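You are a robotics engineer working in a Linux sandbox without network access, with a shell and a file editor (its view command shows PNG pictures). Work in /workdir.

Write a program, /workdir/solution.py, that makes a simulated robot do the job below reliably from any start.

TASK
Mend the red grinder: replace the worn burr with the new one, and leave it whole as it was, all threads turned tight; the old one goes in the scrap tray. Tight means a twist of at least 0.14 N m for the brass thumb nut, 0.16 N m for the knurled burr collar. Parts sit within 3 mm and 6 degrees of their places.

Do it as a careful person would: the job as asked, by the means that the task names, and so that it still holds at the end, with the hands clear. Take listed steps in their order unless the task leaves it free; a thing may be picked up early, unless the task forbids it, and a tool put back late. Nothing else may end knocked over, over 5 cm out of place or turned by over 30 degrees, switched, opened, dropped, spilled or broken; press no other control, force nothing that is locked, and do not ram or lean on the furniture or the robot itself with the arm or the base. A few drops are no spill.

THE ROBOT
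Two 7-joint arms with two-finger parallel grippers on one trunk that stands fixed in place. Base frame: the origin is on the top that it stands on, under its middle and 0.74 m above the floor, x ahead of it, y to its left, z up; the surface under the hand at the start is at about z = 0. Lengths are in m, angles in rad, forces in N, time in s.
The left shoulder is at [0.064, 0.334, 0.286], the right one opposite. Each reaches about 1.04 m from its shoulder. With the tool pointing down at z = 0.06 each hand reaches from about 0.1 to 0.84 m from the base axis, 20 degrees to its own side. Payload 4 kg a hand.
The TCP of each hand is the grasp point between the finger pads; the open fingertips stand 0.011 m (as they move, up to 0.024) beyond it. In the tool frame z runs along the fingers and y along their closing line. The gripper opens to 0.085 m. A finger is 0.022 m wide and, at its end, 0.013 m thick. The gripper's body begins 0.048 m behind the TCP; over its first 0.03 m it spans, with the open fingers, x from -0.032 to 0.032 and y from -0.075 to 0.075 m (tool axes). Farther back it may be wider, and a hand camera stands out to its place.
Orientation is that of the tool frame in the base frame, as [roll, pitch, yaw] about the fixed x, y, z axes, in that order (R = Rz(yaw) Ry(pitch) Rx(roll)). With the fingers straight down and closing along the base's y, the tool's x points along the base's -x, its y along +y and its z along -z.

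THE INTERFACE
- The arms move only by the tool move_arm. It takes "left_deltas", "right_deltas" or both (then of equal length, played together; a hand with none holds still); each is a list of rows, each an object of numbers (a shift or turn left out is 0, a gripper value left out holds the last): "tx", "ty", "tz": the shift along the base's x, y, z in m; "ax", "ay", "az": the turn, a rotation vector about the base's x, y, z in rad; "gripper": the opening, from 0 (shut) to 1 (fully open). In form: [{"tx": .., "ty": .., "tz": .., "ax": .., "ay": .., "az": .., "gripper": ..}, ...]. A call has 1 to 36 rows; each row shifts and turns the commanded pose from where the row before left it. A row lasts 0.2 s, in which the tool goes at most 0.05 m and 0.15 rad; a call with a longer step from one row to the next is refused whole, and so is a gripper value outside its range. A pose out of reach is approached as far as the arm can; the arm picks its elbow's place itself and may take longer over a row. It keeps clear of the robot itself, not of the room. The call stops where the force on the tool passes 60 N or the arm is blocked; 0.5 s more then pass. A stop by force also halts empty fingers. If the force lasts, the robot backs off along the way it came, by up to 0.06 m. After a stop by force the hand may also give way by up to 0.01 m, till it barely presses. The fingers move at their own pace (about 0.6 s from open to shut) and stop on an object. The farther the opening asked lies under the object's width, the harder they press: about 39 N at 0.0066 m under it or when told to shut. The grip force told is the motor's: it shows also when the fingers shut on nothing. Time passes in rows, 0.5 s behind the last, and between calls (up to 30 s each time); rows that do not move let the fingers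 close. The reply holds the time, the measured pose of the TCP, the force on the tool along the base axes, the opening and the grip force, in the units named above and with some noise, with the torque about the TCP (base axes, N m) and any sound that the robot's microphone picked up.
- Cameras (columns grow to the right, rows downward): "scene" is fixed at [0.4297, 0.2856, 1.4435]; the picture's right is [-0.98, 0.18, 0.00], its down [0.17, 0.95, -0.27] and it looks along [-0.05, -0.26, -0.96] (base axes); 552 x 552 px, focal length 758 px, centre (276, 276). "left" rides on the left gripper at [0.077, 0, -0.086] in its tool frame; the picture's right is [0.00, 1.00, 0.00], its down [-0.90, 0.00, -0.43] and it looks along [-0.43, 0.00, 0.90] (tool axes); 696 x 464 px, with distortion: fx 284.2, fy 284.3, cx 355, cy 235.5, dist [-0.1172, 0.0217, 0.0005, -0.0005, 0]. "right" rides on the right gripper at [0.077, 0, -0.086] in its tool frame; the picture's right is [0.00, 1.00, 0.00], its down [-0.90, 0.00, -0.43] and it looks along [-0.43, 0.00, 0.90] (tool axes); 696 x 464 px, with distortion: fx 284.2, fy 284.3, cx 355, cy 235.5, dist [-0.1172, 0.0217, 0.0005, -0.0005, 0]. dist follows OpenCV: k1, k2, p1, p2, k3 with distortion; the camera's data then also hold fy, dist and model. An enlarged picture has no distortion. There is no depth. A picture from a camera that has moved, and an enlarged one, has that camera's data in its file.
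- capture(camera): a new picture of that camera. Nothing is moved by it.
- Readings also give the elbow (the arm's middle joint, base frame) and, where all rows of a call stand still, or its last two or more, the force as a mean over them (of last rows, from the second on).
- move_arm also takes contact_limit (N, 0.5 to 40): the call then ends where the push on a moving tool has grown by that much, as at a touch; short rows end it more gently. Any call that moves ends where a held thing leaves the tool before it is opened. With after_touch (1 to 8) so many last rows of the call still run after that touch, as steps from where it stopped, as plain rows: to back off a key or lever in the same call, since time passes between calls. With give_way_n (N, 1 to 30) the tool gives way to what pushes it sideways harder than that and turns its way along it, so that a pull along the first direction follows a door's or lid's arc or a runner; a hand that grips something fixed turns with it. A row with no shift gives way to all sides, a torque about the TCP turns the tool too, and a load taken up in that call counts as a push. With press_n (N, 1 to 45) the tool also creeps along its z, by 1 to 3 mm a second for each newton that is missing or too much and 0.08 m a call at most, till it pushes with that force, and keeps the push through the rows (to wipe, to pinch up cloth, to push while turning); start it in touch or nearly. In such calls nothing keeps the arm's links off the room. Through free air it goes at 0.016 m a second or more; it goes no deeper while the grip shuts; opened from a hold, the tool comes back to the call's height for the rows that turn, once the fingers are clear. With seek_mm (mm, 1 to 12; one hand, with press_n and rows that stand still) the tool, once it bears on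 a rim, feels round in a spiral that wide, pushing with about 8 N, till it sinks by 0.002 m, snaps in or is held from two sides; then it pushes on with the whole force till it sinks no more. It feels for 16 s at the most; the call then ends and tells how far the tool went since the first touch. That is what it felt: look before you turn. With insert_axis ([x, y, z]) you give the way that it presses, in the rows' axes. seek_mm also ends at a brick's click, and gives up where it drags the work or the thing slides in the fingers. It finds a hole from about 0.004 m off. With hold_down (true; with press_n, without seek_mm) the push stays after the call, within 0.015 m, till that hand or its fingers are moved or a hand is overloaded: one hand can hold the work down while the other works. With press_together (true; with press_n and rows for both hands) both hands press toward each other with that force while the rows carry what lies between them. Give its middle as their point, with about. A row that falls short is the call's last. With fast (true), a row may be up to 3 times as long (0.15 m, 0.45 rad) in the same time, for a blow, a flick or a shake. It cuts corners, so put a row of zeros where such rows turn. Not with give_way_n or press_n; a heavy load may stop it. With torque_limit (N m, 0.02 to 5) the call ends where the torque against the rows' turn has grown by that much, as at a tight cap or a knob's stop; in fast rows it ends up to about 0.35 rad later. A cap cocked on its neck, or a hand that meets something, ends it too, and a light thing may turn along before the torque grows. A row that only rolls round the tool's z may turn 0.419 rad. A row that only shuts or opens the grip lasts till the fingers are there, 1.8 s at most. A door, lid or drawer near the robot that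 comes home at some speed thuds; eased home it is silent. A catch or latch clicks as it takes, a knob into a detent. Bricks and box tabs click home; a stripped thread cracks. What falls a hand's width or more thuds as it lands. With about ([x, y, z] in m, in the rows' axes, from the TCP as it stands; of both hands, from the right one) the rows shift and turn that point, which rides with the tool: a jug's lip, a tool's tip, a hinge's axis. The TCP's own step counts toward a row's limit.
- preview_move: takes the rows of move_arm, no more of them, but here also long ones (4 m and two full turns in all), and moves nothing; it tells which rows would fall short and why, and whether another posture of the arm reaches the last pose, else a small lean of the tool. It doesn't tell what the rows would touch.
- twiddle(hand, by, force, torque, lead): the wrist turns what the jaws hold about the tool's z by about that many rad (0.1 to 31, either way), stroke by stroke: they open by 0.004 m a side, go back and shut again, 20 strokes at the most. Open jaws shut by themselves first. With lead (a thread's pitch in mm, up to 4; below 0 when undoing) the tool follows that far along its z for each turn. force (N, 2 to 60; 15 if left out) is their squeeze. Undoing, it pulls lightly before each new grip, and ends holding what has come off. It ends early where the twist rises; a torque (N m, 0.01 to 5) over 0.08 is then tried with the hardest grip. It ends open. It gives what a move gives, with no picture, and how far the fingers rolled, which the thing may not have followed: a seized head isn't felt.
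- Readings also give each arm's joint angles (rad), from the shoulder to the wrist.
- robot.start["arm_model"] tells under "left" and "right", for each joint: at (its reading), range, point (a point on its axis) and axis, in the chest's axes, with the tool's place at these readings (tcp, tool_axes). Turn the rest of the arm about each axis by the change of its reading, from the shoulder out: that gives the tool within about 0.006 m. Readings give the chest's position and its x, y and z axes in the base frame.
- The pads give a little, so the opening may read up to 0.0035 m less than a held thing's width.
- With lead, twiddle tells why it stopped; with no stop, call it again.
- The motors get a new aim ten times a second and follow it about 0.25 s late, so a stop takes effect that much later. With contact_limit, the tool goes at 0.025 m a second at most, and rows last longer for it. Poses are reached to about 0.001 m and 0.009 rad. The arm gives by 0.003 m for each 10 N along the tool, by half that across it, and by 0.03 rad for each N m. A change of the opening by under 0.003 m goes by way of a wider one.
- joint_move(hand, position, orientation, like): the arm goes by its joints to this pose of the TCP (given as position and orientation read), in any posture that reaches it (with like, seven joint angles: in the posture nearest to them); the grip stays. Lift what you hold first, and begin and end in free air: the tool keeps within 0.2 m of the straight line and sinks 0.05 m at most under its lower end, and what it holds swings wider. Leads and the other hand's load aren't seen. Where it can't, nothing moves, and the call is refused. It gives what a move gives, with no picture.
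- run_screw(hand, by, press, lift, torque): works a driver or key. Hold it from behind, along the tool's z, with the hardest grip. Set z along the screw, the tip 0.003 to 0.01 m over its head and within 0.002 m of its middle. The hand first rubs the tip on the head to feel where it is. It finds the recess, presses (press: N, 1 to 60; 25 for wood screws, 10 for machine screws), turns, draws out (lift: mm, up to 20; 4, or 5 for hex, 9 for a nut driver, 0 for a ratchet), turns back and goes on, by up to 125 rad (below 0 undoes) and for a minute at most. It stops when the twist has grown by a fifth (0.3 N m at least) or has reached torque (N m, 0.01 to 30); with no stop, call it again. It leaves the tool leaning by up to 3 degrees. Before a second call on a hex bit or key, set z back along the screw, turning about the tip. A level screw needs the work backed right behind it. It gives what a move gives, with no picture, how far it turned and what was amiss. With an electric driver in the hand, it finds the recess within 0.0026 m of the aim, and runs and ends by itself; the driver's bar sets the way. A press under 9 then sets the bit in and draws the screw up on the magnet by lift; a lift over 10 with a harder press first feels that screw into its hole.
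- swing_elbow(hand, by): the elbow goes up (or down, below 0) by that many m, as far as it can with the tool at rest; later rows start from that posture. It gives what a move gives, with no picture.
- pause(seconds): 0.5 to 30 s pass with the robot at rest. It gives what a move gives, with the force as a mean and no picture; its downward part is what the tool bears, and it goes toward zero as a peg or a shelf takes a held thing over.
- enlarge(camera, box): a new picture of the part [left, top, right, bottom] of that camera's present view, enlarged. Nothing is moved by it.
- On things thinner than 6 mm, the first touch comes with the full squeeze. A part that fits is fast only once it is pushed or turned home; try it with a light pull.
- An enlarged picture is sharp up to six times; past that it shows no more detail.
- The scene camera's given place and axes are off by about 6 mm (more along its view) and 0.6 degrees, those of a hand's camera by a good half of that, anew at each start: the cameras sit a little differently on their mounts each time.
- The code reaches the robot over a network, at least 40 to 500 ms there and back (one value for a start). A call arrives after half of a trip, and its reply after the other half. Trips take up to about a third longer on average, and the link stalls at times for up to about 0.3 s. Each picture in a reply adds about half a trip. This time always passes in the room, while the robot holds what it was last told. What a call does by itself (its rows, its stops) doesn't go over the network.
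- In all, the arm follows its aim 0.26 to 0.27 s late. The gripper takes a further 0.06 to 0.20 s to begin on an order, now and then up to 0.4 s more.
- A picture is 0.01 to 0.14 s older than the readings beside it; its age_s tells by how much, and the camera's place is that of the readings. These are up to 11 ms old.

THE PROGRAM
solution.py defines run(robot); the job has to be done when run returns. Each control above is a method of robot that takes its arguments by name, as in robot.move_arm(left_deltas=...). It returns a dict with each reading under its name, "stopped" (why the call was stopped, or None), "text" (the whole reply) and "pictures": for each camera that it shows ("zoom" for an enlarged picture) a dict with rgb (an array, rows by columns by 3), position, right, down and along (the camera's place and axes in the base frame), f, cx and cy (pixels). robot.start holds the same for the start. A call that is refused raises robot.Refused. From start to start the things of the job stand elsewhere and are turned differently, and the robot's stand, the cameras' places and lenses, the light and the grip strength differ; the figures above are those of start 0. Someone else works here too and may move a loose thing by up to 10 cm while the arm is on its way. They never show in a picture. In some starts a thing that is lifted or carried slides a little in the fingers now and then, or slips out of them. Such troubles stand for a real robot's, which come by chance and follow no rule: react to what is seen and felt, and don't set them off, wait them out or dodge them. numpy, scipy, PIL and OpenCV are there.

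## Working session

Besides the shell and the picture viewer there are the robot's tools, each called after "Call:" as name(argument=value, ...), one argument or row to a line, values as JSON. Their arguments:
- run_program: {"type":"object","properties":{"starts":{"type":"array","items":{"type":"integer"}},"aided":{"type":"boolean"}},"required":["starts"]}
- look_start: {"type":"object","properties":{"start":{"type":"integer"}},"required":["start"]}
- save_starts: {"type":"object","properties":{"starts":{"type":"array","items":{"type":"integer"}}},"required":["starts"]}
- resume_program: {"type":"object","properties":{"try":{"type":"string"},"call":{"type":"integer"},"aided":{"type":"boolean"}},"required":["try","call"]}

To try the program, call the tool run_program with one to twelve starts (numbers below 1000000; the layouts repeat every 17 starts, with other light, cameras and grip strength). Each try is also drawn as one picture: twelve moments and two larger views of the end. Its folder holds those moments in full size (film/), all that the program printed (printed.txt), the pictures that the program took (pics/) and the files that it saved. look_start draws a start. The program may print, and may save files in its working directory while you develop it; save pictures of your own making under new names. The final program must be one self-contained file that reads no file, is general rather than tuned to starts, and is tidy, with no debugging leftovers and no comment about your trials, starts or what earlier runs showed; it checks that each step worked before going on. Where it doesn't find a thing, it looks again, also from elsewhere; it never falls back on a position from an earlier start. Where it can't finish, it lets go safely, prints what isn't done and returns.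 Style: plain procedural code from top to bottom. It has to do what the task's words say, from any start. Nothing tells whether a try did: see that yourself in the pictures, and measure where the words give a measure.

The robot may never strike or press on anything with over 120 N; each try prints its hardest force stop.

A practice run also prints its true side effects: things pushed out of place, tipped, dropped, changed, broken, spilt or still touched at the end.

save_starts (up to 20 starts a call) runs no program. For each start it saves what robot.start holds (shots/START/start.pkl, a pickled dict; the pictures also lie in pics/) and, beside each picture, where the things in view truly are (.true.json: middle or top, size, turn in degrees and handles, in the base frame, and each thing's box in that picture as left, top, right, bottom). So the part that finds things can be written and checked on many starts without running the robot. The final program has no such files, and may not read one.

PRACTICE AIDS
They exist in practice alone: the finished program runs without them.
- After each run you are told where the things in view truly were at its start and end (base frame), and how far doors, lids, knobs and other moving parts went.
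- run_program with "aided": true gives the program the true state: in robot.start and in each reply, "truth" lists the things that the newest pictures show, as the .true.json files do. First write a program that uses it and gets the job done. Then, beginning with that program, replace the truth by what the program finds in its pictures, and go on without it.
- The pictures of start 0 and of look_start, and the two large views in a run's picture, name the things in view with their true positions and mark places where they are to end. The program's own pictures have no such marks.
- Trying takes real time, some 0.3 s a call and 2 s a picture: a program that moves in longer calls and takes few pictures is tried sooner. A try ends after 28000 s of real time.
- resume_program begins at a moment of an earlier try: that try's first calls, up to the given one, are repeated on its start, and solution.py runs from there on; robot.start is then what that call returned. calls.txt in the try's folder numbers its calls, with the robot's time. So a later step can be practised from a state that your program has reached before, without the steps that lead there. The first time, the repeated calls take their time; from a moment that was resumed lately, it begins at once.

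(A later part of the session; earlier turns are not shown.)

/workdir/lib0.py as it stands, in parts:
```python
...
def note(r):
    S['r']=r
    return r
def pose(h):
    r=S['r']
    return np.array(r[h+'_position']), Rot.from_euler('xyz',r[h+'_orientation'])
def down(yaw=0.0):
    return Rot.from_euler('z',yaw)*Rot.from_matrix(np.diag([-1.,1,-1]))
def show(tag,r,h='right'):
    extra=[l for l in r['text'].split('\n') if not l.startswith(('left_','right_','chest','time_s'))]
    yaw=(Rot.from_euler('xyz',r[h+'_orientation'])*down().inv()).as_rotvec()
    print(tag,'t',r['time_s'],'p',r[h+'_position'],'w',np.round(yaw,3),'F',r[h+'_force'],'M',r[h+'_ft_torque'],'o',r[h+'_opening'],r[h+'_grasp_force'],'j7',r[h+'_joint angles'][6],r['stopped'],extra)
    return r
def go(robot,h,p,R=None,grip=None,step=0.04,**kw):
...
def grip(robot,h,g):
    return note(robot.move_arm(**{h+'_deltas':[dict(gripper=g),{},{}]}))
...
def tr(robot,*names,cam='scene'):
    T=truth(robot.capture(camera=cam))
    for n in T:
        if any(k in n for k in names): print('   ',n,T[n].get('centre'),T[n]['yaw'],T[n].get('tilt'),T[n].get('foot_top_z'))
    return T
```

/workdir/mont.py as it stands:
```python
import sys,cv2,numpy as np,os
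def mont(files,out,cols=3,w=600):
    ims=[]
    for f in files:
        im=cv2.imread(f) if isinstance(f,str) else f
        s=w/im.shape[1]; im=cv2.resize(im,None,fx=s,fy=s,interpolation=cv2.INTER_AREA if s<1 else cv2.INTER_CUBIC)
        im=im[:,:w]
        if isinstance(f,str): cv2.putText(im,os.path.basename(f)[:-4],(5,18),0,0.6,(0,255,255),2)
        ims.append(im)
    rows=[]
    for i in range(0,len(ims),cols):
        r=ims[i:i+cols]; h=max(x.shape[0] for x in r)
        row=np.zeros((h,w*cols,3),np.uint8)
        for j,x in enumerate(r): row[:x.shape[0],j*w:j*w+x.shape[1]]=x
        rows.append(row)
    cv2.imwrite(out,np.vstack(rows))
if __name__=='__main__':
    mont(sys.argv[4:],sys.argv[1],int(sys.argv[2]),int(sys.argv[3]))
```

View /workdir/v/b.png

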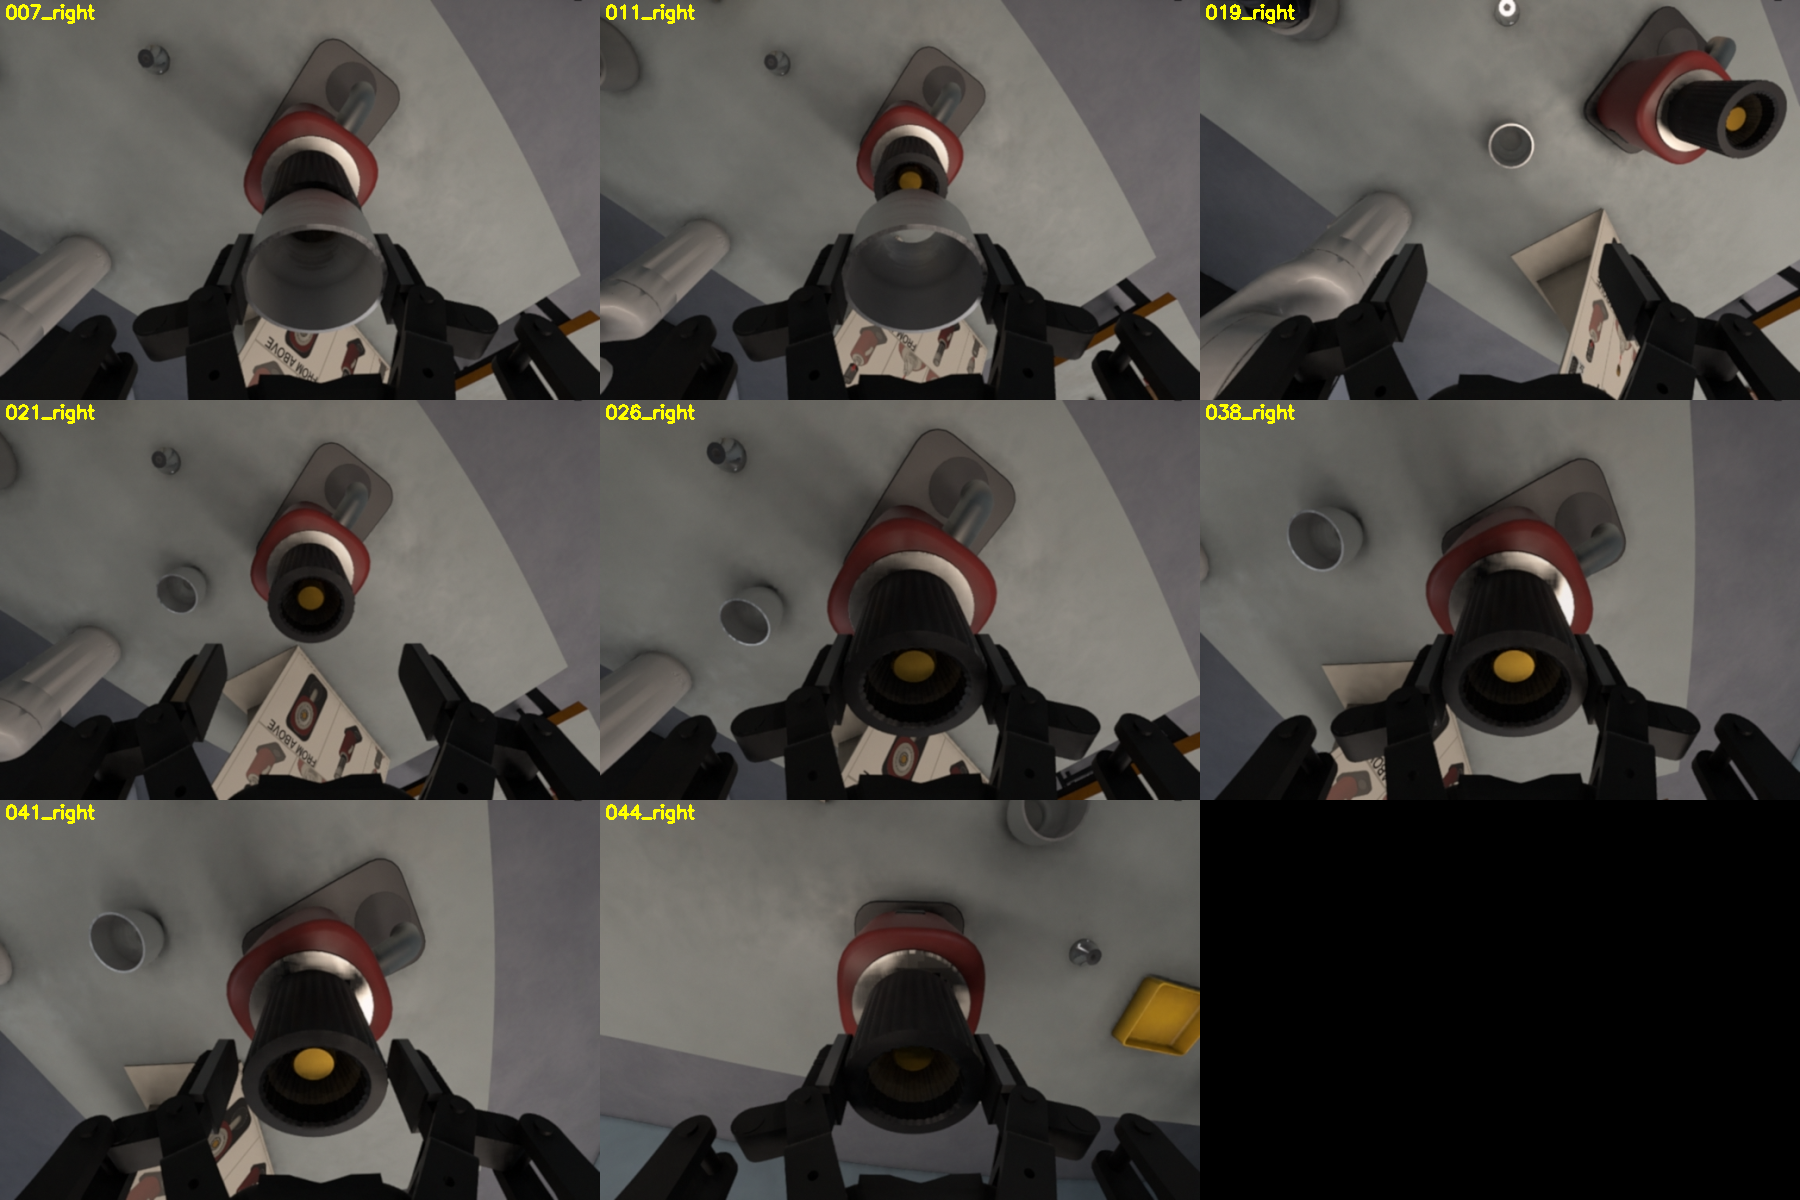

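```bash
cd /workdir; python3 - <<'EOF'
s=open('lib0.py').read()
s=s.replace("if not l.startswith(('left_','right_','chest','time_s'))]","if not l.startswith(('left_','right_','chest','time_s','stopped')) and 'joints allow' not in l]")
s=s.replace("'w',np.round(yaw,3)","'w',[round(float(x),3) for x in yaw]").replace("'F',r[h+'_force']","'F',r.get(h+'_mean force',r[h+'_force'])")
open('lib0.py','w').write(s)
EOF
cat lib0.py > solution.py; cat >> solution.py <<'EOF'
def run(robot):
    note(robot.start)
    h='right'
    g=np.array([0.463,-0.142])
    note(robot.pause(seconds=0.5))
    p,R=pose(h)
    show('up',go(robot,h,[p[0],p[1],0.27],step=0.005,contact_limit=8))
    show('pause',note(robot.pause(seconds=0.5)))
    robot.capture(camera=h)
    R=down(-np.pi/2)
    f=[0.2,-0.13]
    show('mv',go(robot,h,[f[0],f[1],0.28],R))
    show('mv',go(robot,h,[f[0],f[1],0.07],R))
    show('touch',go(robot,h,[f[0],f[1],0.04],R,step=0.002,contact_limit=3))
    show('open',grip(robot,h,1))
    show('mv',go(robot,h,[f[0],f[1],0.13],R))
    tr(robot,'collar',cam=h)
    show('mv',go(robot,h,[f[0],f[1],0.28],R))
    show('over',go(robot,h,[g[0],g[1],0.25],R,grip=0.5))
    for i in range(3): show('zero',note(robot.move_arm(right_deltas=[{}]*2)))
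    for i in range(6): show('x+.5',note(robot.move_arm(right_deltas=[dict(tx=0.0005),{}])))
    for i in range(6): show('x-.5',note(robot.move_arm(right_deltas=[dict(tx=-0.0005),{}])))
    for i in range(6): show('y+.5',note(robot.move_arm(right_deltas=[dict(ty=0.0005),{}])))
    for i in range(6): show('y-.5',note(robot.move_arm(right_deltas=[dict(ty=-0.0005),{}])))
    show('pause',note(robot.pause(seconds=3)))
    robot.capture(camera=h)
    robot.enlarge(camera=h,box=[295,200,415,280])
    show('at',go(robot,h,[g[0],g[1],0.2015],R,step=0.01))
    show('at',go(robot,h,[g[0],g[1],0.2015],R))
    show('grip',grip(robot,h,0.0))
    tr(robot,'nut',cam=h)
    for i in range(5):
        show('turn',note(robot.move_arm(right_deltas=[dict(az=0.03)]*2+[{}]*3)))
    tr(robot,'nut','burr',cam=h)
    r=show('tw',note(robot.twiddle(hand=h,by=-6.28,force=30,lead=-1.0)))
    tr(robot,'nut','burr',cam=h)
    r=show('tw',note(robot.twiddle(hand=h,by=-31,force=30,lead=-1.0)))
    tr(robot,'nut','burr',cam=h)
EOF
```

```text
(no output)
```

Call:
resume_program(
  try="runs/003_start1",
  call=34,
  aided=true,
)

```text
start 1: the program ran to its end; ended at 342 s after 56 calls; force stops 0; side effects: none; picture: runs/004_start1/film.png
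truly, at the start (base frame, m): red grinder middle [0.481, -0.116, 0.093], turned 146.0 degrees; new burr middle [0.277, -0.029, 0.012], turned 162.0 degrees; bean funnel middle [0.463, -0.142, 0.223], turned 146.0 degrees; brass thumb nut middle [0.463, -0.142, 0.183], turned 146.0 degrees; knurled burr collar middle [0.463, -0.142, 0.173], turned 146.0 degrees; scrap top [0.191, 0.134, 0.004], turned 135.0 degrees
truly, at the end (base frame, m): red grinder middle [0.481, -0.116, 0.093], turned 146.0 degrees; new burr middle [0.277, -0.029, 0.012], turned 162.0 degrees; bean funnel middle [0.282, -0.199, 0.028], turned 146.0 degrees; brass thumb nut middle [0.463, -0.142, 0.187], turned -126.0 degrees; knurled burr collar middle [0.2, -0.13, 0.033], turned 145.0 degrees; worn burr middle [0.463, -0.142, 0.164], turned 146.0 degrees; scrap top [0.191, 0.134, 0.004], turned 135.0 degrees; leaflet middle [0.478, -0.546, 0.133], turned 122.0 degrees; scrap tray middle [0.191, 0.134, 0.014], turned 135.0 degrees
.2, -0.1, -0.1] M [0.01, 0.01, 0.0] o 0.0428 0.0 j7 1.717 None []
pause t 218.7 p [0.4634, -0.1416, 0.2506] w [-0.002, -0.004, -1.568] F [0.07, -0.03, 0.07] M [0.02, 0.0, -0.02] o 0.0428 0.0 j7 1.717 None []
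at t 221.1 p [0.4618, -0.1418, 0.2015] w [-0.004, -0.001, -1.576] F [0.7, -0.4, 0.1] M [0.0, 0.0, 0.01] o 0.0428 0.1 j7 1.765 None []
at t 222.0 p [0.4641, -0.1415, 0.2013] w [-0.001, -0.002, -1.568] F [-0.2, 0.4, 0.9] M [0.01, 0.03, -0.01] o 0.0428 0.0 j7 1.773 None []
grip t 223.7 p [0.4632, -0.1415, 0.2012] w [-0.001, -0.002, -1.568] F [-1.31, -0.03, 0.35] M [0.06, -0.11, -0.03] o 0.0204 41.7 j7 1.773 None []
    brass thumb nut [0.463, -0.142, 0.183] 146.0 0 [0.176, 0.191]
turn t 226.5 p [0.4632, -0.1415, 0.2012] w [-0.002, -0.001, -1.51] F [-0.24, -0.3, -0.19] M [0.01, -0.04, -0.04] o 0.0204 42.3 j7 1.822 None []
turn t 228.2 p [0.4632, -0.1415, 0.2012] w [-0.001, -0.002, -1.454] F [0.28, 0.13, 0.1] M [0.01, -0.02, -0.06] o 0.0204 41.5 j7 1.871 None []
turn t 229.9 p [0.4632, -0.1415, 0.2012] w [-0.002, -0.001, -1.393] F [-1.43, 1.96, 0.36] M [0.02, -0.02, -0.01] o 0.0204 41.9 j7 1.925 None []
turn t 231.7 p [0.4632, -0.1415, 0.2012] w [0.001, -0.001, -1.334] F [-0.6, 0.48, -0.68] M [0.04, -0.02, -0.02] o 0.0204 42.0 j7 1.977 None []
turn t 233.4 p [0.4631, -0.1415, 0.2012] w [0.003, -0.002, -1.271] F [-0.4, 0.21, 0.15] M [0.04, 0.01, -0.02] o 0.0204 42.3 j7 2.03 None []
    new burr [0.277, -0.029, 0.012] 162.0 0 [0.0, 0.024]
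    brass thumb nut [0.463, -0.142, 0.184] 163.0 0 [0.176, 0.191]
    knurled burr collar [0.2, -0.13, 0.033] 145.0 0 [0.0, 0.066]
    worn burr [0.463, -0.142, 0.164] 146.0 0 [0.152, 0.176]
tw t 271.6 p [0.4632, -0.1419, 0.2027] w [0.001, -0.006, -1.278] F [-0.16, 0.1, 0.28] M [0.01, -0.02, 0.01] o 0.0312 0.1 j7 2.053 None ['fingers rolled: -6.283', 'strokes: 3']
    new burr [0.277, -0.029, 0.012] 162.0 0 [0.0, 0.024]
    brass thumb nut [0.463, -0.142, 0.185] 164.0 0 [0.177, 0.192]
    knurled burr collar [0.2, -0.13, 0.033] 145.0 0 [0.0, 0.066]
    worn burr [0.463, -0.142, 0.164] 146.0 0 [0.152, 0.176]
tw t 341.5 p [0.4629, -0.1419, 0.2056] w [0.009, -0.001, -0.241] F [-0.13, 0.03, -0.05] M [0.0, 0.01, 0.0] o 0.0315 0.1 j7 2.965 None ['fingers rolled: -13.614', 'strokes: 5']
    new burr [0.277, -0.029, 0.012] 162.0 0 [0.0, 0.024]
    brass thumb nut [0.463, -0.142, 0.187] -126.0 0 [0.179, 0.194]
    knurled burr collar [0.2, -0.13, 0.033] 145.0 0 [0.0, 0.066]
    worn burr [0.463, -0.142, 0.164] 146.0 0 [0.152, 0.176]
```

```bash
cd /workdir; head -42 runs/004_start1/printed.txt | cut -c1-170; P=runs/004_start1/pics; python3 mont.py v/b.png 3 600 $(ls $P/*.png | grep -v 000_ | tail -9)
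```

```text
up t 167.2 p [0.462, -0.1412, 0.2702] w [-0.008, -0.013, 0.994] F [-0.4, -0.6, -3.2] M [0.0, -0.02, -0.01] o 0.0601 42.2 j7 2.974 None []
pause t 168.4 p [0.462, -0.1414, 0.27] w [-0.009, -0.011, 0.992] F [-0.01, 0.19, -2.2] M [0.0, -0.02, -0.04] o 0.0601 41.7 j7 2.974 None []
mv t 173.3 p [0.2014, -0.1305, 0.2793] w [0.004, -0.008, -1.57] F [0.7, 0.0, -2.9] M [-0.04, -0.01, -0.01] o 0.0601 41.9 j7 1.141 None []
mv t 175.2 p [0.2002, -0.1291, 0.0717] w [-0.003, 0.003, -1.57] F [1.1, -0.1, -2.3] M [0.07, 0.03, 0.05] o 0.0601 41.9 j7 1.677 None []
touch t 177.5 p [0.2001, -0.131, 0.0582] w [-0.003, 0.003, -1.568] F [-0.4, 0.0, -2.4] M [-0.01, 0.03, 0.01] o 0.0601 41.5 j7 1.772 stopped in row 8 (right hand): the for
open t 179.0 p [0.2001, -0.1309, 0.0582] w [-0.003, 0.003, -1.568] F [0.14, -0.04, -0.35] M [0.01, -0.04, -0.01] o 0.0851 0.1 j7 1.773 None []
mv t 180.1 p [0.2017, -0.1296, 0.1304] w [-0.0, 0.005, -1.568] F [-0.1, 0.0, 0.0] M [-0.05, -0.05, -0.01] o 0.0851 0.1 j7 1.428 None []
    knurled burr collar [0.2, -0.13, 0.033] 145.0 0 [0.0, 0.066]
mv t 182.0 p [0.1986, -0.1305, 0.2787] w [0.003, 0.0, -1.577] F [0.0, -0.4, -1.2] M [0.04, 0.04, 0.04] o 0.0851 0.1 j7 1.138 None []
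over t 184.6 p [0.4638, -0.1438, 0.2491] w [-0.004, -0.001, -1.567] F [-0.7, -0.3, -0.5] M [0.03, 0.01, 0.0] o 0.0428 0.0 j7 1.723 None []
zero t 185.8 p [0.4634, -0.1437, 0.2495] w [-0.002, -0.004, -1.568] F [0.01, 0.07, 0.29] M [0.01, -0.01, -0.04] o 0.0428 0.0 j7 1.723 None []
zero t 186.9 p [0.4634, -0.1437, 0.2495] w [-0.002, -0.004, -1.568] F [0.33, 0.0, -0.13] M [-0.01, -0.01, 0.03] o 0.0428 0.0 j7 1.723 None []
zero t 188.0 p [0.4634, -0.1437, 0.2495] w [-0.002, -0.004, -1.568] F [-0.18, -0.01, -0.12] M [-0.01, 0.01, -0.02] o 0.0428 0.1 j7 1.723 None []
x+.5 t 189.1 p [0.4641, -0.1432, 0.2494] w [-0.002, -0.004, -1.568] F [0.6, 0.1, -0.6] M [0.01, -0.03, 0.06] o 0.0428 0.1 j7 1.721 None []
x+.5 t 190.3 p [0.4642, -0.1415, 0.2504] w [-0.002, -0.004, -1.568] F [0.0, 0.6, -0.5] M [0.01, 0.02, -0.02] o 0.0428 0.0 j7 1.717 None []
x+.5 t 191.4 p [0.4642, -0.1415, 0.2504] w [-0.002, -0.004, -1.568] F [0.0, 0.2, -0.5] M [-0.01, 0.01, 0.0] o 0.0428 0.1 j7 1.717 None []
x+.5 t 192.5 p [0.4642, -0.1415, 0.2504] w [-0.002, -0.004, -1.568] F [0.7, 0.3, 0.5] M [-0.03, -0.02, 0.01] o 0.0428 0.0 j7 1.717 None []
x+.5 t 193.6 p [0.4649, -0.1425, 0.2504] w [-0.002, -0.004, -1.568] F [0.0, 0.2, 0.5] M [0.01, 0.02, 0.03] o 0.0428 0.1 j7 1.719 None []
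x+.5 t 194.8 p [0.4657, -0.1419, 0.2502] w [-0.002, -0.004, -1.568] F [0.7, 0.1, 0.5] M [0.04, 0.02, -0.03] o 0.0428 0.2 j7 1.719 None []
x-.5 t 195.8 p [0.4657, -0.1419, 0.2503] w [-0.002, -0.004, -1.568] F [0.0, 0.0, 0.8] M [-0.01, -0.02, 0.02] o 0.0428 0.1 j7 1.719 None []
x-.5 t 196.9 p [0.4657, -0.1419, 0.2503] w [-0.002, -0.004, -1.568] F [0.4, 0.3, 0.5] M [-0.01, 0.01, 0.03] o 0.0428 0.0 j7 1.719 None []
x-.5 t 198.1 p [0.465, -0.1409, 0.2512] w [-0.002, -0.004, -1.568] F [0.3, -0.4, 0.6] M [0.01, -0.01, 0.02] o 0.0428 0.1 j7 1.716 None []
x-.5 t 199.2 p [0.4642, -0.1418, 0.2509] w [-0.002, -0.004, -1.568] F [0.4, 1.0, -0.7] M [0.0, -0.01, -0.03] o 0.0428 0.1 j7 1.717 None []
x-.5 t 200.3 p [0.4633, -0.1419, 0.251] w [-0.002, -0.004, -1.568] F [-0.6, 0.0, 0.3] M [-0.05, 0.03, 0.0] o 0.0428 0.0 j7 1.717 None []
x-.5 t 201.4 p [0.4634, -0.1419, 0.2509] w [-0.002, -0.004, -1.568] F [-0.3, 0.0, -0.1] M [0.02, 0.01, -0.02] o 0.0428 0.0 j7 1.717 None []
y+.5 t 202.6 p [0.4628, -0.141, 0.2508] w [-0.002, -0.004, -1.568] F [-0.1, 0.3, 0.1] M [0.0, 0.0, -0.02] o 0.0428 0.0 j7 1.716 None []
y+.5 t 203.7 p [0.4628, -0.141, 0.2508] w [-0.002, -0.004, -1.568] F [-0.3, 0.2, 0.1] M [0.0, 0.0, 0.0] o 0.0428 0.0 j7 1.716 None []
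y+.5 t 204.8 p [0.463, -0.1396, 0.2506] w [-0.002, -0.004, -1.568] F [-0.2, -0.1, -0.2] M [0.01, -0.01, 0.0] o 0.0428 0.0 j7 1.714 None []
y+.5 t 206.0 p [0.4629, -0.1396, 0.2507] w [-0.002, -0.004, -1.568] F [0.6, 0.6, -0.5] M [-0.01, 0.0, -0.02] o 0.0428 0.0 j7 1.714 None []
y+.5 t 207.1 p [0.4629, -0.1383, 0.2506] w [-0.002, -0.004, -1.568] F [0.2, -0.1, 1.2] M [-0.01, -0.01, -0.01] o 0.0428 0.0 j7 1.71 None []
y+.5 t 208.2 p [0.4631, -0.1375, 0.2506] w [-0.002, -0.004, -1.568] F [0.6, -0.6, 0.0] M [0.01, 0.01, 0.01] o 0.0428 0.0 j7 1.709 None []
y-.5 t 209.4 p [0.4631, -0.1378, 0.2497] w [-0.003, -0.004, -1.568] F [0.7, 0.5, 0.7] M [0.01, -0.02, 0.02] o 0.0428 0.0 j7 1.71 None []
y-.5 t 210.5 p [0.4629, -0.1393, 0.2497] w [-0.002, -0.004, -1.568] F [0.2, -0.7, 0.8] M [0.01, 0.0, 0.0] o 0.0428 0.1 j7 1.714 None []
y-.5 t 211.6 p [0.4629, -0.1393, 0.2497] w [-0.002, -0.004, -1.568] F [1.1, -0.3, -0.1] M [0.0, -0.03, -0.03] o 0.0428 0.1 j7 1.714 None []
y-.5 t 212.8 p [0.4637, -0.14, 0.2496] w [-0.002, -0.004, -1.568] F [-0.1, 0.4, -1.0] M [-0.04, -0.02, -0.04] o 0.0428 0.1 j7 1.716 None []
y-.5 t 213.9 p [0.4629, -0.1406, 0.2505] w [-0.002, -0.004, -1.568] F [-0.5, 0.3, 0.2] M [0.01, -0.01, 0.0] o 0.0428 0.1 j7 1.716 None []
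y-.5 t 215.0 p [0.4635, -0.1415, 0.2506] w [-0.002, -0.004, -1.568] F [0.2, -0.1, -0.1] M [0.01, 0.01, 0.0] o 0.0428 0.0 j7 1.717 None []
pause t 218.7 p [0.4634, -0.1416, 0.2506] w [-0.002, -0.004, -1.568] F [0.07, -0.03, 0.07] M [0.02, 0.0, -0.02] o 0.0428 0.0 j7 1.717 None []
at t 221.1 p [0.4618, -0.1418, 0.2015] w [-0.004, -0.001, -1.576] F [0.7, -0.4, 0.1] M [0.0, 0.0, 0.01] o 0.0428 0.1 j7 1.765 None []
at t 222.0 p [0.4641, -0.1415, 0.2013] w [-0.001, -0.002, -1.568] F [-0.2, 0.4, 0.9] M [0.01, 0.03, -0.01] o 0.0428 0.0 j7 1.773 None []
grip t 223.7 p [0.4632, -0.1415, 0.2012] w [-0.001, -0.002, -1.568] F [-1.31, -0.03, 0.35] M [0.06, -0.11, -0.03] o 0.0204 41.7 j7 1.773 None []
    brass thumb nut [0.463, -0.142, 0.183] 146.0 0 [0.176, 0.191]
```

View /workdir/v/b.png

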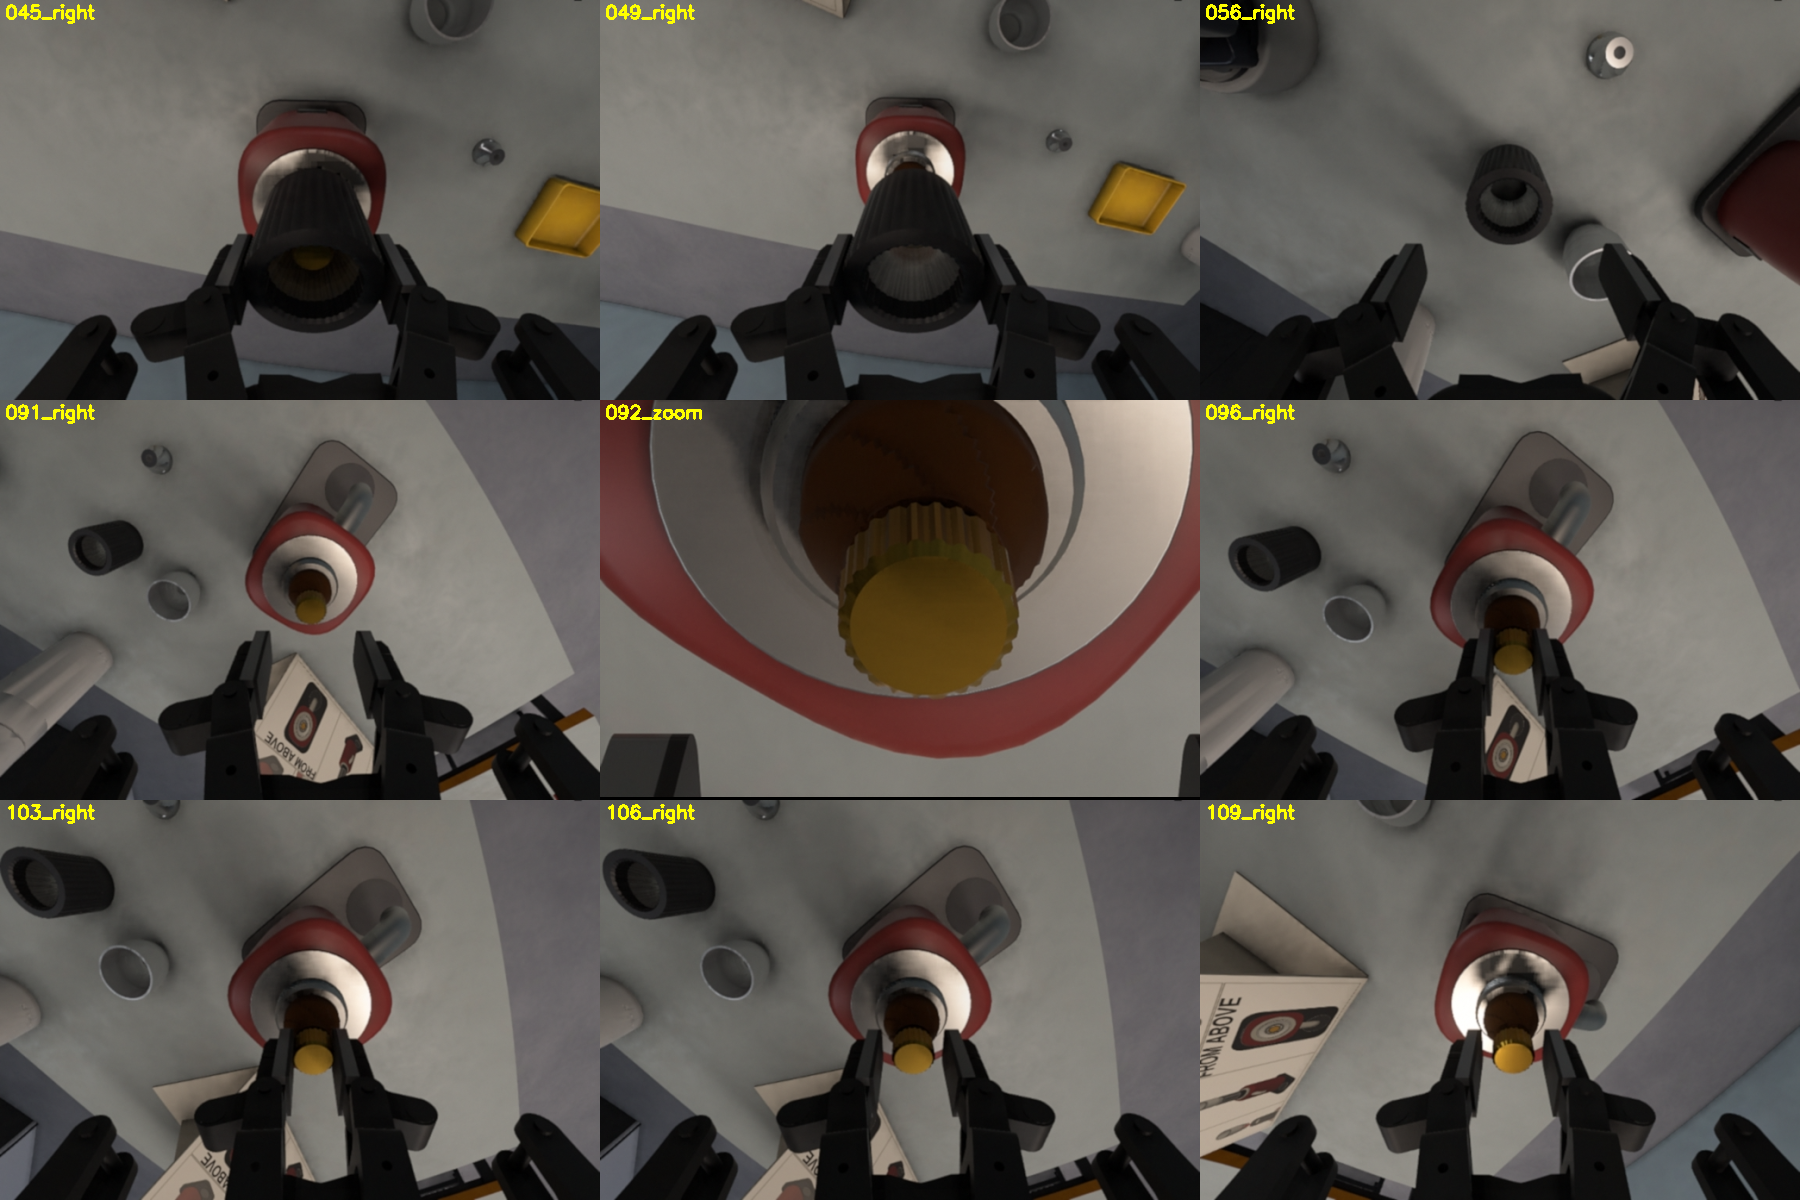

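```bash
cd /workdir; cat > lib0.py <<'EOF'
import numpy as np, cv2, pickle, time
from scipy.spatial.transform import Rotation as Rot
S={'t0':time.time()}
C={}
def note(r):
    S['r']=r
    return r
def pose(h):
    r=S['r']
    return np.array(r[h+'_position']), Rot.from_euler('xyz',r[h+'_orientation'])
def sync(h):
    C[h]=pose(h)
def down(yaw=0.0):
    return Rot.from_euler('z',yaw)*Rot.from_matrix(np.diag([-1.,1,-1]))
def show(tag,r,h='right'):
    extra=[l for l in r['text'].split('\n') if not l.startswith(('left_','right_','chest','time_s','stopped')) and 'joints allow' not in l]
    m=(Rot.from_euler('xyz',r[h+'_orientation'])*down().inv()).as_matrix()
    w=[round(float(x),3) for x in (m[0,2],m[1,2],np.arctan2(m[1,0],m[0,0]))]
    print(tag,'W%.0f'%(time.time()-S['t0']),'t',r['time_s'],r[h+'_position'],w,'F',r.get(h+'_mean force',r[h+'_force']),'M',r[h+'_ft_torque'],'o',r[h+'_opening'],r[h+'_grasp_force'],'j7',r[h+'_joint angles'][6],(r['stopped'] or '')[:70],extra or '')
    return r
def rows(robot,h,rs,**kw):
    rs=[{k:float(v) for k,v in r.items()} for r in rs]
    r=note(robot.move_arm(**{h+'_deltas':rs},**kw))
    p,R=C[h]
    for x in rs:
        p=p+[x.get(k,0) for k in ('tx','ty','tz')]; R=Rot.from_rotvec([x.get(k,0) for k in ('ax','ay','az')])*R
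    C[h]=(p,R)
    if r['stopped'] or 'press_n' in kw: sync(h)
    return r
def go(robot,h,p,R=None,grip=None,step=0.045,**kw):
    p0,R0=C[h]
    if R is None: R=R0
    d=np.array(p)-p0; w=(R*R0.inv()).as_rotvec()
    n=max(1,int(np.ceil(max(np.linalg.norm(d)/step,np.linalg.norm(w)/0.14))))
    row=dict(tx=d[0]/n,ty=d[1]/n,tz=d[2]/n,ax=w[0]/n,ay=w[1]/n,az=w[2]/n)
    if grip is not None: row['gripper']=grip
    while n>0:
        k=min(n,36); n-=k
        r=rows(robot,h,[row]*k,**kw)
        if r['stopped']: break
    return r
def grip(robot,h,g):
    return rows(robot,h,[dict(gripper=g),{},{}])
def truth(r):
    t=r['truth']
    return {x['name']:x for x in t}
def tr(robot,*names,cam='right'):
    T=truth(robot.capture(camera=cam))
    for n in T:
        if any(k in n for k in names): print('   ',n,T[n].get('centre'),T[n]['yaw'],T[n].get('tilt'),T[n].get('foot_top_z'))
    return T
EOF
cat lib0.py > solution.py; cat >> solution.py <<'EOF'
def run(robot):
    note(robot.start)
    h='right'
    g=np.array([0.463,-0.142])
    note(robot.pause(seconds=0.5)); sync(h)
    for k in range(5):
        j7=S['r']['right_joint angles'][6]
        n=int((j7+2.7)/0.4)
        show('back',rows(robot,h,[dict(az=-0.4)]*n))
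        show('grip',grip(robot,h,0))
        show('turn',rows(robot,h,[dict(az=0.4,tz=0.001*0.4/6.283)]*13+[{}]*3))
        p=C[h][0]
        r=show('pull',rows(robot,h,[dict(tz=0.0008)]*3+[{}]*3))
        tr(robot,'nut')
        if r['right_mean force'][2]>-3: break
        show('ret',rows(robot,h,[dict(tz=-0.0024),dict(gripper=0.36),{}]))
    p=C[h][0]
    show('up',go(robot,h,[p[0],p[1],0.25],step=0.005))
    tr(robot,'nut')
    robot.enlarge(camera=h,box=[295,200,415,280])
    robot.enlarge(camera=h,box=[295,260,415,340])
    R=down(-np.pi/2)
    j7=S['r']['right_joint angles'][6]
    show('back',rows(robot,h,[dict(az=-0.4)]*max(1,int((j7-1.5)/0.4))))
    f=[0.34,-0.09]
    show('mv',go(robot,h,[f[0],f[1],0.25],R))
    show('mv',go(robot,h,[f[0],f[1],0.04],R))
    show('touch',go(robot,h,[f[0],f[1],0.015],R,step=0.002,contact_limit=3))
    show('open',grip(robot,h,0.5))
    show('mv',go(robot,h,[f[0],f[1],0.08],R))
    tr(robot,'nut')
    show('mv',go(robot,h,[f[0],f[1],0.25],R))
    show('over',go(robot,h,[g[0],g[1],0.24],R,grip=0.6))
    robot.enlarge(camera=h,box=[295,200,415,280])
    show('at',go(robot,h,[g[0],g[1],0.177],R,step=0.005,contact_limit=4))
    show('grip',grip(robot,h,0))
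    tr(robot,'worn')
    for z in (0.18,0.185,0.195,0.205,0.24):
        show('up',go(robot,h,[g[0],g[1],z],R,step=0.005))
    tr(robot,'worn')
    show('mv',go(robot,h,[0.191,0.134,0.24],R))
    show('mv',go(robot,h,[0.191,0.134,0.05],R))
    show('touch',go(robot,h,[0.191,0.134,0.02],R,step=0.002,contact_limit=3))
    show('open',grip(robot,h,0.55))
    show('mv',go(robot,h,[0.191,0.134,0.1],R))
    tr(robot,'worn')
    b=[0.277,-0.029]
    show('mv',go(robot,h,[b[0],b[1],0.1],R,grip=0.65))
    show('mv',go(robot,h,[b[0],b[1],0.025],R,step=0.01))
    show('grip',grip(robot,h,0))
    show('mv',go(robot,h,[b[0],b[1],0.24],R))
    tr(robot,'new')
    robot.enlarge(camera=h,box=[295,260,415,340])
    show('mv',go(robot,h,[g[0],g[1],0.24],R))
    tr(robot,'new')
    robot.enlarge(camera=h,box=[265,200,445,320])
EOF
```

```text
(no output)
```

Call:
resume_program(
  try="runs/004_start1",
  call=90,
  aided=true,
)

```text
start 1: the program ran to its end; ended at 461 s after 62 calls; force stops 0; side effects: gr burr is still touched; picture: runs/005_start1/film.png
truly, at the start (base frame, m): red grinder middle [0.481, -0.116, 0.093], turned 146.0 degrees; new burr middle [0.277, -0.029, 0.012], turned 162.0 degrees; bean funnel middle [0.463, -0.142, 0.223], turned 146.0 degrees; brass thumb nut middle [0.463, -0.142, 0.183], turned 146.0 degrees; knurled burr collar middle [0.463, -0.142, 0.173], turned 146.0 degrees; scrap top [0.191, 0.134, 0.004], turned 135.0 degrees
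truly, at the end (base frame, m): red grinder middle [0.481, -0.116, 0.093], turned 146.0 degrees; new burr middle [0.461, -0.143, 0.229], turned 162.0 degrees; bean funnel middle [0.282, -0.199, 0.028], turned 146.0 degrees; brass thumb nut middle [0.34, -0.09, 0.008], turned -101.0 degrees; knurled burr collar middle [0.201, -0.13, 0.033], turned 145.0 degrees; worn burr middle [0.191, 0.134, 0.016], turned 146.0 degrees; scrap top [0.191, 0.134, 0.004], turned 135.0 degrees; leaflet middle [0.478, -0.546, 0.133], turned 122.0 degrees; scrap tray middle [0.191, 0.134, 0.014], turned 135.0 degrees
, -0.01] o 0.0516 0.0 j7 1.955  
grip W371 t 431.7 [0.4629, -0.1415, 0.178] [-0.004, -0.002, -1.573] F [0.02, 0.06, 0.11] M [0.04, 0.04, 0.03] o 0.0339 41.2 j7 1.955  
    worn burr [0.463, -0.142, 0.164] 146.0 0 [0.152, 0.176]
up W374 t 432.9 [0.4631, -0.1416, 0.182] [-0.004, -0.002, -1.573] F [0.6, 0.8, -1.7] M [0.03, -0.03, -0.02] o 0.0339 42.1 j7 1.95  
up W376 t 434.0 [0.4629, -0.1416, 0.1857] [-0.006, -0.002, -1.573] F [2.1, 2.1, -1.5] M [0.03, 0.01, 0.02] o 0.0339 41.2 j7 1.948  
up W377 t 435.4 [0.463, -0.1417, 0.1956] [-0.004, -0.002, -1.573] F [0.0, -0.3, -1.5] M [-0.01, -0.04, -0.01] o 0.0339 41.4 j7 1.934  
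up W378 t 436.7 [0.4621, -0.1411, 0.2058] [-0.004, -0.002, -1.573] F [0.1, -0.1, -1.3] M [0.03, -0.01, 0.0] o 0.0339 42.1 j7 1.93  
up W380 t 439.1 [0.4618, -0.1422, 0.2416] [-0.004, -0.002, -1.573] F [0.3, 0.7, -0.9] M [0.0, -0.01, 0.01] o 0.0339 41.9 j7 1.892  
    worn burr [0.462, -0.143, 0.227] 146.0 0 [0.215, 0.24]
mv W384 t 442.3 [0.1906, 0.1334, 0.2411] [-0.004, 0.0, -1.573] F [0.3, -0.8, -1.5] M [0.03, -0.02, -0.03] o 0.0339 41.8 j7 0.911  
mv W386 t 444.0 [0.1922, 0.1343, 0.0518] [-0.004, -0.001, -1.575] F [0.6, 1.1, -1.1] M [-0.03, 0.02, 0.03] o 0.0339 41.5 j7 0.988  
touch W388 t 447.2 [0.1911, 0.1341, 0.03] [-0.002, 0.0, -1.573] F [0.3, 0.1, 0.2] M [0.0, 0.02, 0.01] o 0.0339 41.4 j7 1.014 stopped in row 12 (right hand): the force on the tool changed by as mu 
open W390 t 448.7 [0.1911, 0.1341, 0.0299] [-0.002, 0.0, -1.573] F [0.08, 0.26, 0.11] M [-0.02, 0.01, 0.0] o 0.047 0.2 j7 1.014  
mv W391 t 449.8 [0.1899, 0.135, 0.1006] [-0.004, -0.003, -1.573] F [0.5, 0.1, -0.5] M [0.02, 0.0, -0.01] o 0.047 0.0 j7 0.916  
    worn burr [0.191, 0.134, 0.016] 146.0 0 [0.004, 0.028]
mv W393 t 452.0 [0.2768, -0.0295, 0.1008] [-0.0, -0.004, -1.573] F [0.5, -0.3, -0.4] M [-0.03, 0.0, 0.02] o 0.0554 0.2 j7 1.381  
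mv W394 t 454.4 [0.2766, -0.0286, 0.0237] [0.001, 0.0, -1.571] F [0.0, 0.5, 0.3] M [0.04, 0.0, 0.04] o 0.0549 0.1 j7 1.55  
grip W396 t 456.1 [0.2766, -0.0283, 0.0242] [0.001, -0.002, -1.573] F [0.25, -0.05, -0.19] M [0.01, -0.01, 0.0] o 0.0331 41.8 j7 1.552  
mv W397 t 457.9 [0.2753, -0.0298, 0.2413] [0.001, -0.002, -1.573] F [-0.4, -1.1, -1.0] M [0.03, 0.03, -0.02] o 0.0331 42.2 j7 1.117  
    new burr [0.276, -0.031, 0.229] 162.0 0 [0.217, 0.241]
mv W402 t 460.3 [0.4621, -0.1427, 0.241] [0.001, -0.002, -1.571] F [0.0, -0.5, -1.3] M [0.0, 0.0, -0.03] o 0.0331 41.3 j7 1.646  
    new burr [0.462, -0.143, 0.229] 162.0 0 [0.217, 0.241]
```

```bash
cd /workdir; head -42 runs/005_start1/printed.txt | cut -c1-170; P=runs/005_start1/pics; python3 mont.py v/b.png 4 450 $(ls $P/*.png | grep -v 000_ | tail -12)
```

```text
back W244 t 347.7 [0.4637, -0.1422, 0.2061] [-0.006, 0.006, 0.453] F [-0.3, -0.8, -1.0] M [0.02, -0.01, -0.01] o 0.0305 0.1 j7 -2.03  
grip W247 t 349.4 [0.4636, -0.1417, 0.2064] [-0.005, 0.001, 0.454] F [-0.31, 0.78, 0.03] M [0.04, 0.02, 0.0] o 0.0195 42.1 j7 -2.028  
turn W260 t 355.4 [0.4636, -0.142, 0.2069] [-0.003, 0.011, -0.626] F [0.31, 0.36, 0.24] M [-0.02, 0.0, -0.03] o 0.0193 42.0 j7 2.463  
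pull W264 t 357.3 [0.4636, -0.142, 0.207] [-0.003, 0.011, -0.626] F [1.42, 0.65, -8.04] M [0.0, -0.01, 0.01] o 0.0193 41.9 j7 2.449  
    brass thumb nut [0.463, -0.142, 0.188] 167.0 0 [0.18, 0.195]
ret W268 t 359.3 [0.4637, -0.142, 0.2071] [-0.003, 0.011, -0.626] F [0.04, -0.28, 0.29] M [0.0, 0.04, -0.01] o 0.0301 0.1 j7 2.45  
back W273 t 364.4 [0.4639, -0.1415, 0.208] [-0.013, 0.002, 0.857] F [-0.2, -0.6, -0.3] M [0.03, 0.04, -0.02] o 0.0301 0.0 j7 -1.724  
grip W274 t 365.9 [0.4637, -0.1412, 0.2079] [-0.013, 0.002, 0.861] F [-0.41, 0.46, 0.1] M [0.01, -0.01, 0.03] o 0.0202 42.1 j7 -1.721  
turn W286 t 371.9 [0.4641, -0.1418, 0.2085] [-0.008, 0.009, -0.222] F [-0.27, -0.69, 2.71] M [0.01, 0.04, 0.03] o 0.0198 41.9 j7 2.777  
pull W290 t 373.8 [0.4641, -0.1418, 0.2085] [-0.01, 0.011, -0.227] F [2.41, -1.46, -3.67] M [0.02, -0.03, 0.02] o 0.0198 41.9 j7 2.772  
    brass thumb nut [0.463, -0.142, 0.188] 100.0 0 [0.181, 0.196]
ret W295 t 375.8 [0.4639, -0.1416, 0.2085] [-0.005, 0.003, -0.227] F [0.08, -0.08, -0.42] M [0.0, -0.01, -0.02] o 0.0308 0.1 j7 2.78  
back W299 t 381.2 [0.4644, -0.1418, 0.2085] [-0.011, 0.0, 0.856] F [0.2, -0.5, -0.1] M [0.0, 0.05, 0.0] o 0.0308 0.0 j7 -1.747  
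grip W302 t 383.0 [0.4636, -0.1414, 0.2081] [-0.008, 0.001, 0.857] F [-0.98, 1.05, 0.34] M [-0.01, 0.03, -0.06] o 0.0209 41.9 j7 -1.747  
turn W315 t 389.7 [0.4638, -0.1418, 0.2087] [-0.003, 0.008, -0.226] F [0.36, 0.18, -1.09] M [0.0, 0.0, 0.0] o 0.0209 41.8 j7 2.766  
pull W318 t 391.6 [0.4638, -0.1418, 0.2087] [-0.003, 0.008, -0.226] F [1.33, 0.58, -9.17] M [-0.01, -0.04, 0.05] o 0.0209 42.0 j7 2.766  
    brass thumb nut [0.463, -0.142, 0.189] 39.0 0 [0.182, 0.197]
ret W323 t 394.6 [0.4638, -0.1417, 0.2096] [-0.004, 0.006, -0.226] F [-0.03, -0.03, -0.03] M [-0.02, 0.02, -0.02] o 0.0309 0.1 j7 2.766  
back W327 t 400.0 [0.4641, -0.1421, 0.2101] [-0.011, 0.0, 0.855] F [-0.6, -0.9, 0.2] M [0.02, 0.02, 0.03] o 0.0309 0.0 j7 -1.745  
grip W329 t 401.7 [0.4634, -0.1417, 0.2095] [-0.008, 0.001, 0.859] F [-1.48, 0.84, 0.27] M [0.03, 0.04, 0.01] o 0.0204 41.5 j7 -1.745  
turn W341 t 407.7 [0.4636, -0.1419, 0.2109] [-0.006, 0.007, -0.224] F [-0.36, 0.25, 0.34] M [-0.03, 0.0, -0.01] o 0.0204 41.4 j7 2.773  
pull W343 t 409.6 [0.4638, -0.1422, 0.2136] [-0.006, 0.007, -0.224] F [0.44, -0.07, -0.13] M [0.02, 0.02, -0.03] o 0.0204 42.5 j7 2.772  
    brass thumb nut [0.464, -0.142, 0.193] -24.0 0 [0.186, 0.201]
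up W348 t 412.2 [0.4631, -0.1416, 0.2527] [-0.006, 0.007, -0.224] F [-0.1, 0.3, -0.2] M [0.0, 0.0, -0.02] o 0.0204 41.9 j7 2.74  
    brass thumb nut [0.463, -0.142, 0.232] -24.0 0 [0.225, 0.24]
back W354 t 414.8 [0.4633, -0.1412, 0.2516] [0.003, 0.01, -1.425] F [-0.2, 1.0, 0.3] M [0.01, 0.0, -0.01] o 0.0204 41.7 j7 2.009  
mv W355 t 416.1 [0.3386, -0.0902, 0.2523] [-0.001, 0.004, -1.57] F [-0.1, -0.4, -0.3] M [-0.02, 0.03, -0.02] o 0.0204 42.0 j7 1.728  
mv W357 t 418.0 [0.3403, -0.0898, 0.041] [0.002, 0.003, -1.568] F [0.6, -0.1, 0.1] M [-0.02, -0.01, 0.02] o 0.0204 41.7 j7 2.033  
touch W360 t 420.5 [0.3403, -0.0903, 0.0278] [0.002, 0.003, -1.568] F [0.2, 0.7, 0.9] M [0.03, 0.01, -0.02] o 0.0204 42.1 j7 2.058 stopped in row 9 (right hand): the forc
open W361 t 422.0 [0.3403, -0.0903, 0.0277] [0.002, 0.003, -1.568] F [0.01, 0.19, 0.18] M [0.02, -0.02, -0.02] o 0.0426 0.0 j7 2.058  
mv W362 t 423.1 [0.3402, -0.09, 0.0801] [-0.004, -0.002, -1.575] F [-0.7, -0.1, 0.6] M [0.03, -0.05, 0.01] o 0.0426 0.0 j7 1.97  
    brass thumb nut [0.34, -0.09, 0.008] -101.0 0 [0.0, 0.015]
mv W365 t 425.0 [0.3397, -0.0884, 0.2515] [-0.006, -0.002, -1.573] F [-0.3, 0.0, -0.8] M [0.0, 0.05, 0.03] o 0.0426 0.0 j7 1.723  
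over W366 t 426.4 [0.4641, -0.141, 0.2376] [0.004, -0.002, -1.573] F [0.3, 0.1, 0.3] M [0.04, 0.0, 0.03] o 0.0516 0.1 j7 1.892  
at W370 t 430.0 [0.4626, -0.1417, 0.1776] [-0.002, 0.0, -1.575] F [-0.1, 0.8, 0.8] M [0.02, 0.0, -0.01] o 0.0516 0.0 j7 1.955  
grip W371 t 431.7 [0.4629, -0.1415, 0.178] [-0.004, -0.002, -1.573] F [0.02, 0.06, 0.11] M [0.04, 0.04, 0.03] o 0.0339 41.2 j7 1.955  
    worn burr [0.463, -0.142, 0.164] 146.0 0 [0.152, 0.176]
up W374 t 432.9 [0.4631, -0.1416, 0.182] [-0.004, -0.002, -1.573] F [0.6, 0.8, -1.7] M [0.03, -0.03, -0.02] o 0.0339 42.1 j7 1.95  
up W376 t 434.0 [0.4629, -0.1416, 0.1857] [-0.006, -0.002, -1.573] F [2.1, 2.1, -1.5] M [0.03, 0.01, 0.02] o 0.0339 41.2 j7 1.948  
up W377 t 435.4 [0.463, -0.1417, 0.1956] [-0.004, -0.002, -1.573] F [0.0, -0.3, -1.5] M [-0.01, -0.04, -0.01] o 0.0339 41.4 j7 1.934  
up W378 t 436.7 [0.4621, -0.1411, 0.2058] [-0.004, -0.002, -1.573] F [0.1, -0.1, -1.3] M [0.03, -0.01, 0.0] o 0.0339 42.1 j7 1.93  
up W380 t 439.1 [0.4618, -0.1422, 0.2416] [-0.004, -0.002, -1.573] F [0.3, 0.7, -0.9] M [0.0, -0.01, 0.01] o 0.0339 41.9 j7 1.892  
```

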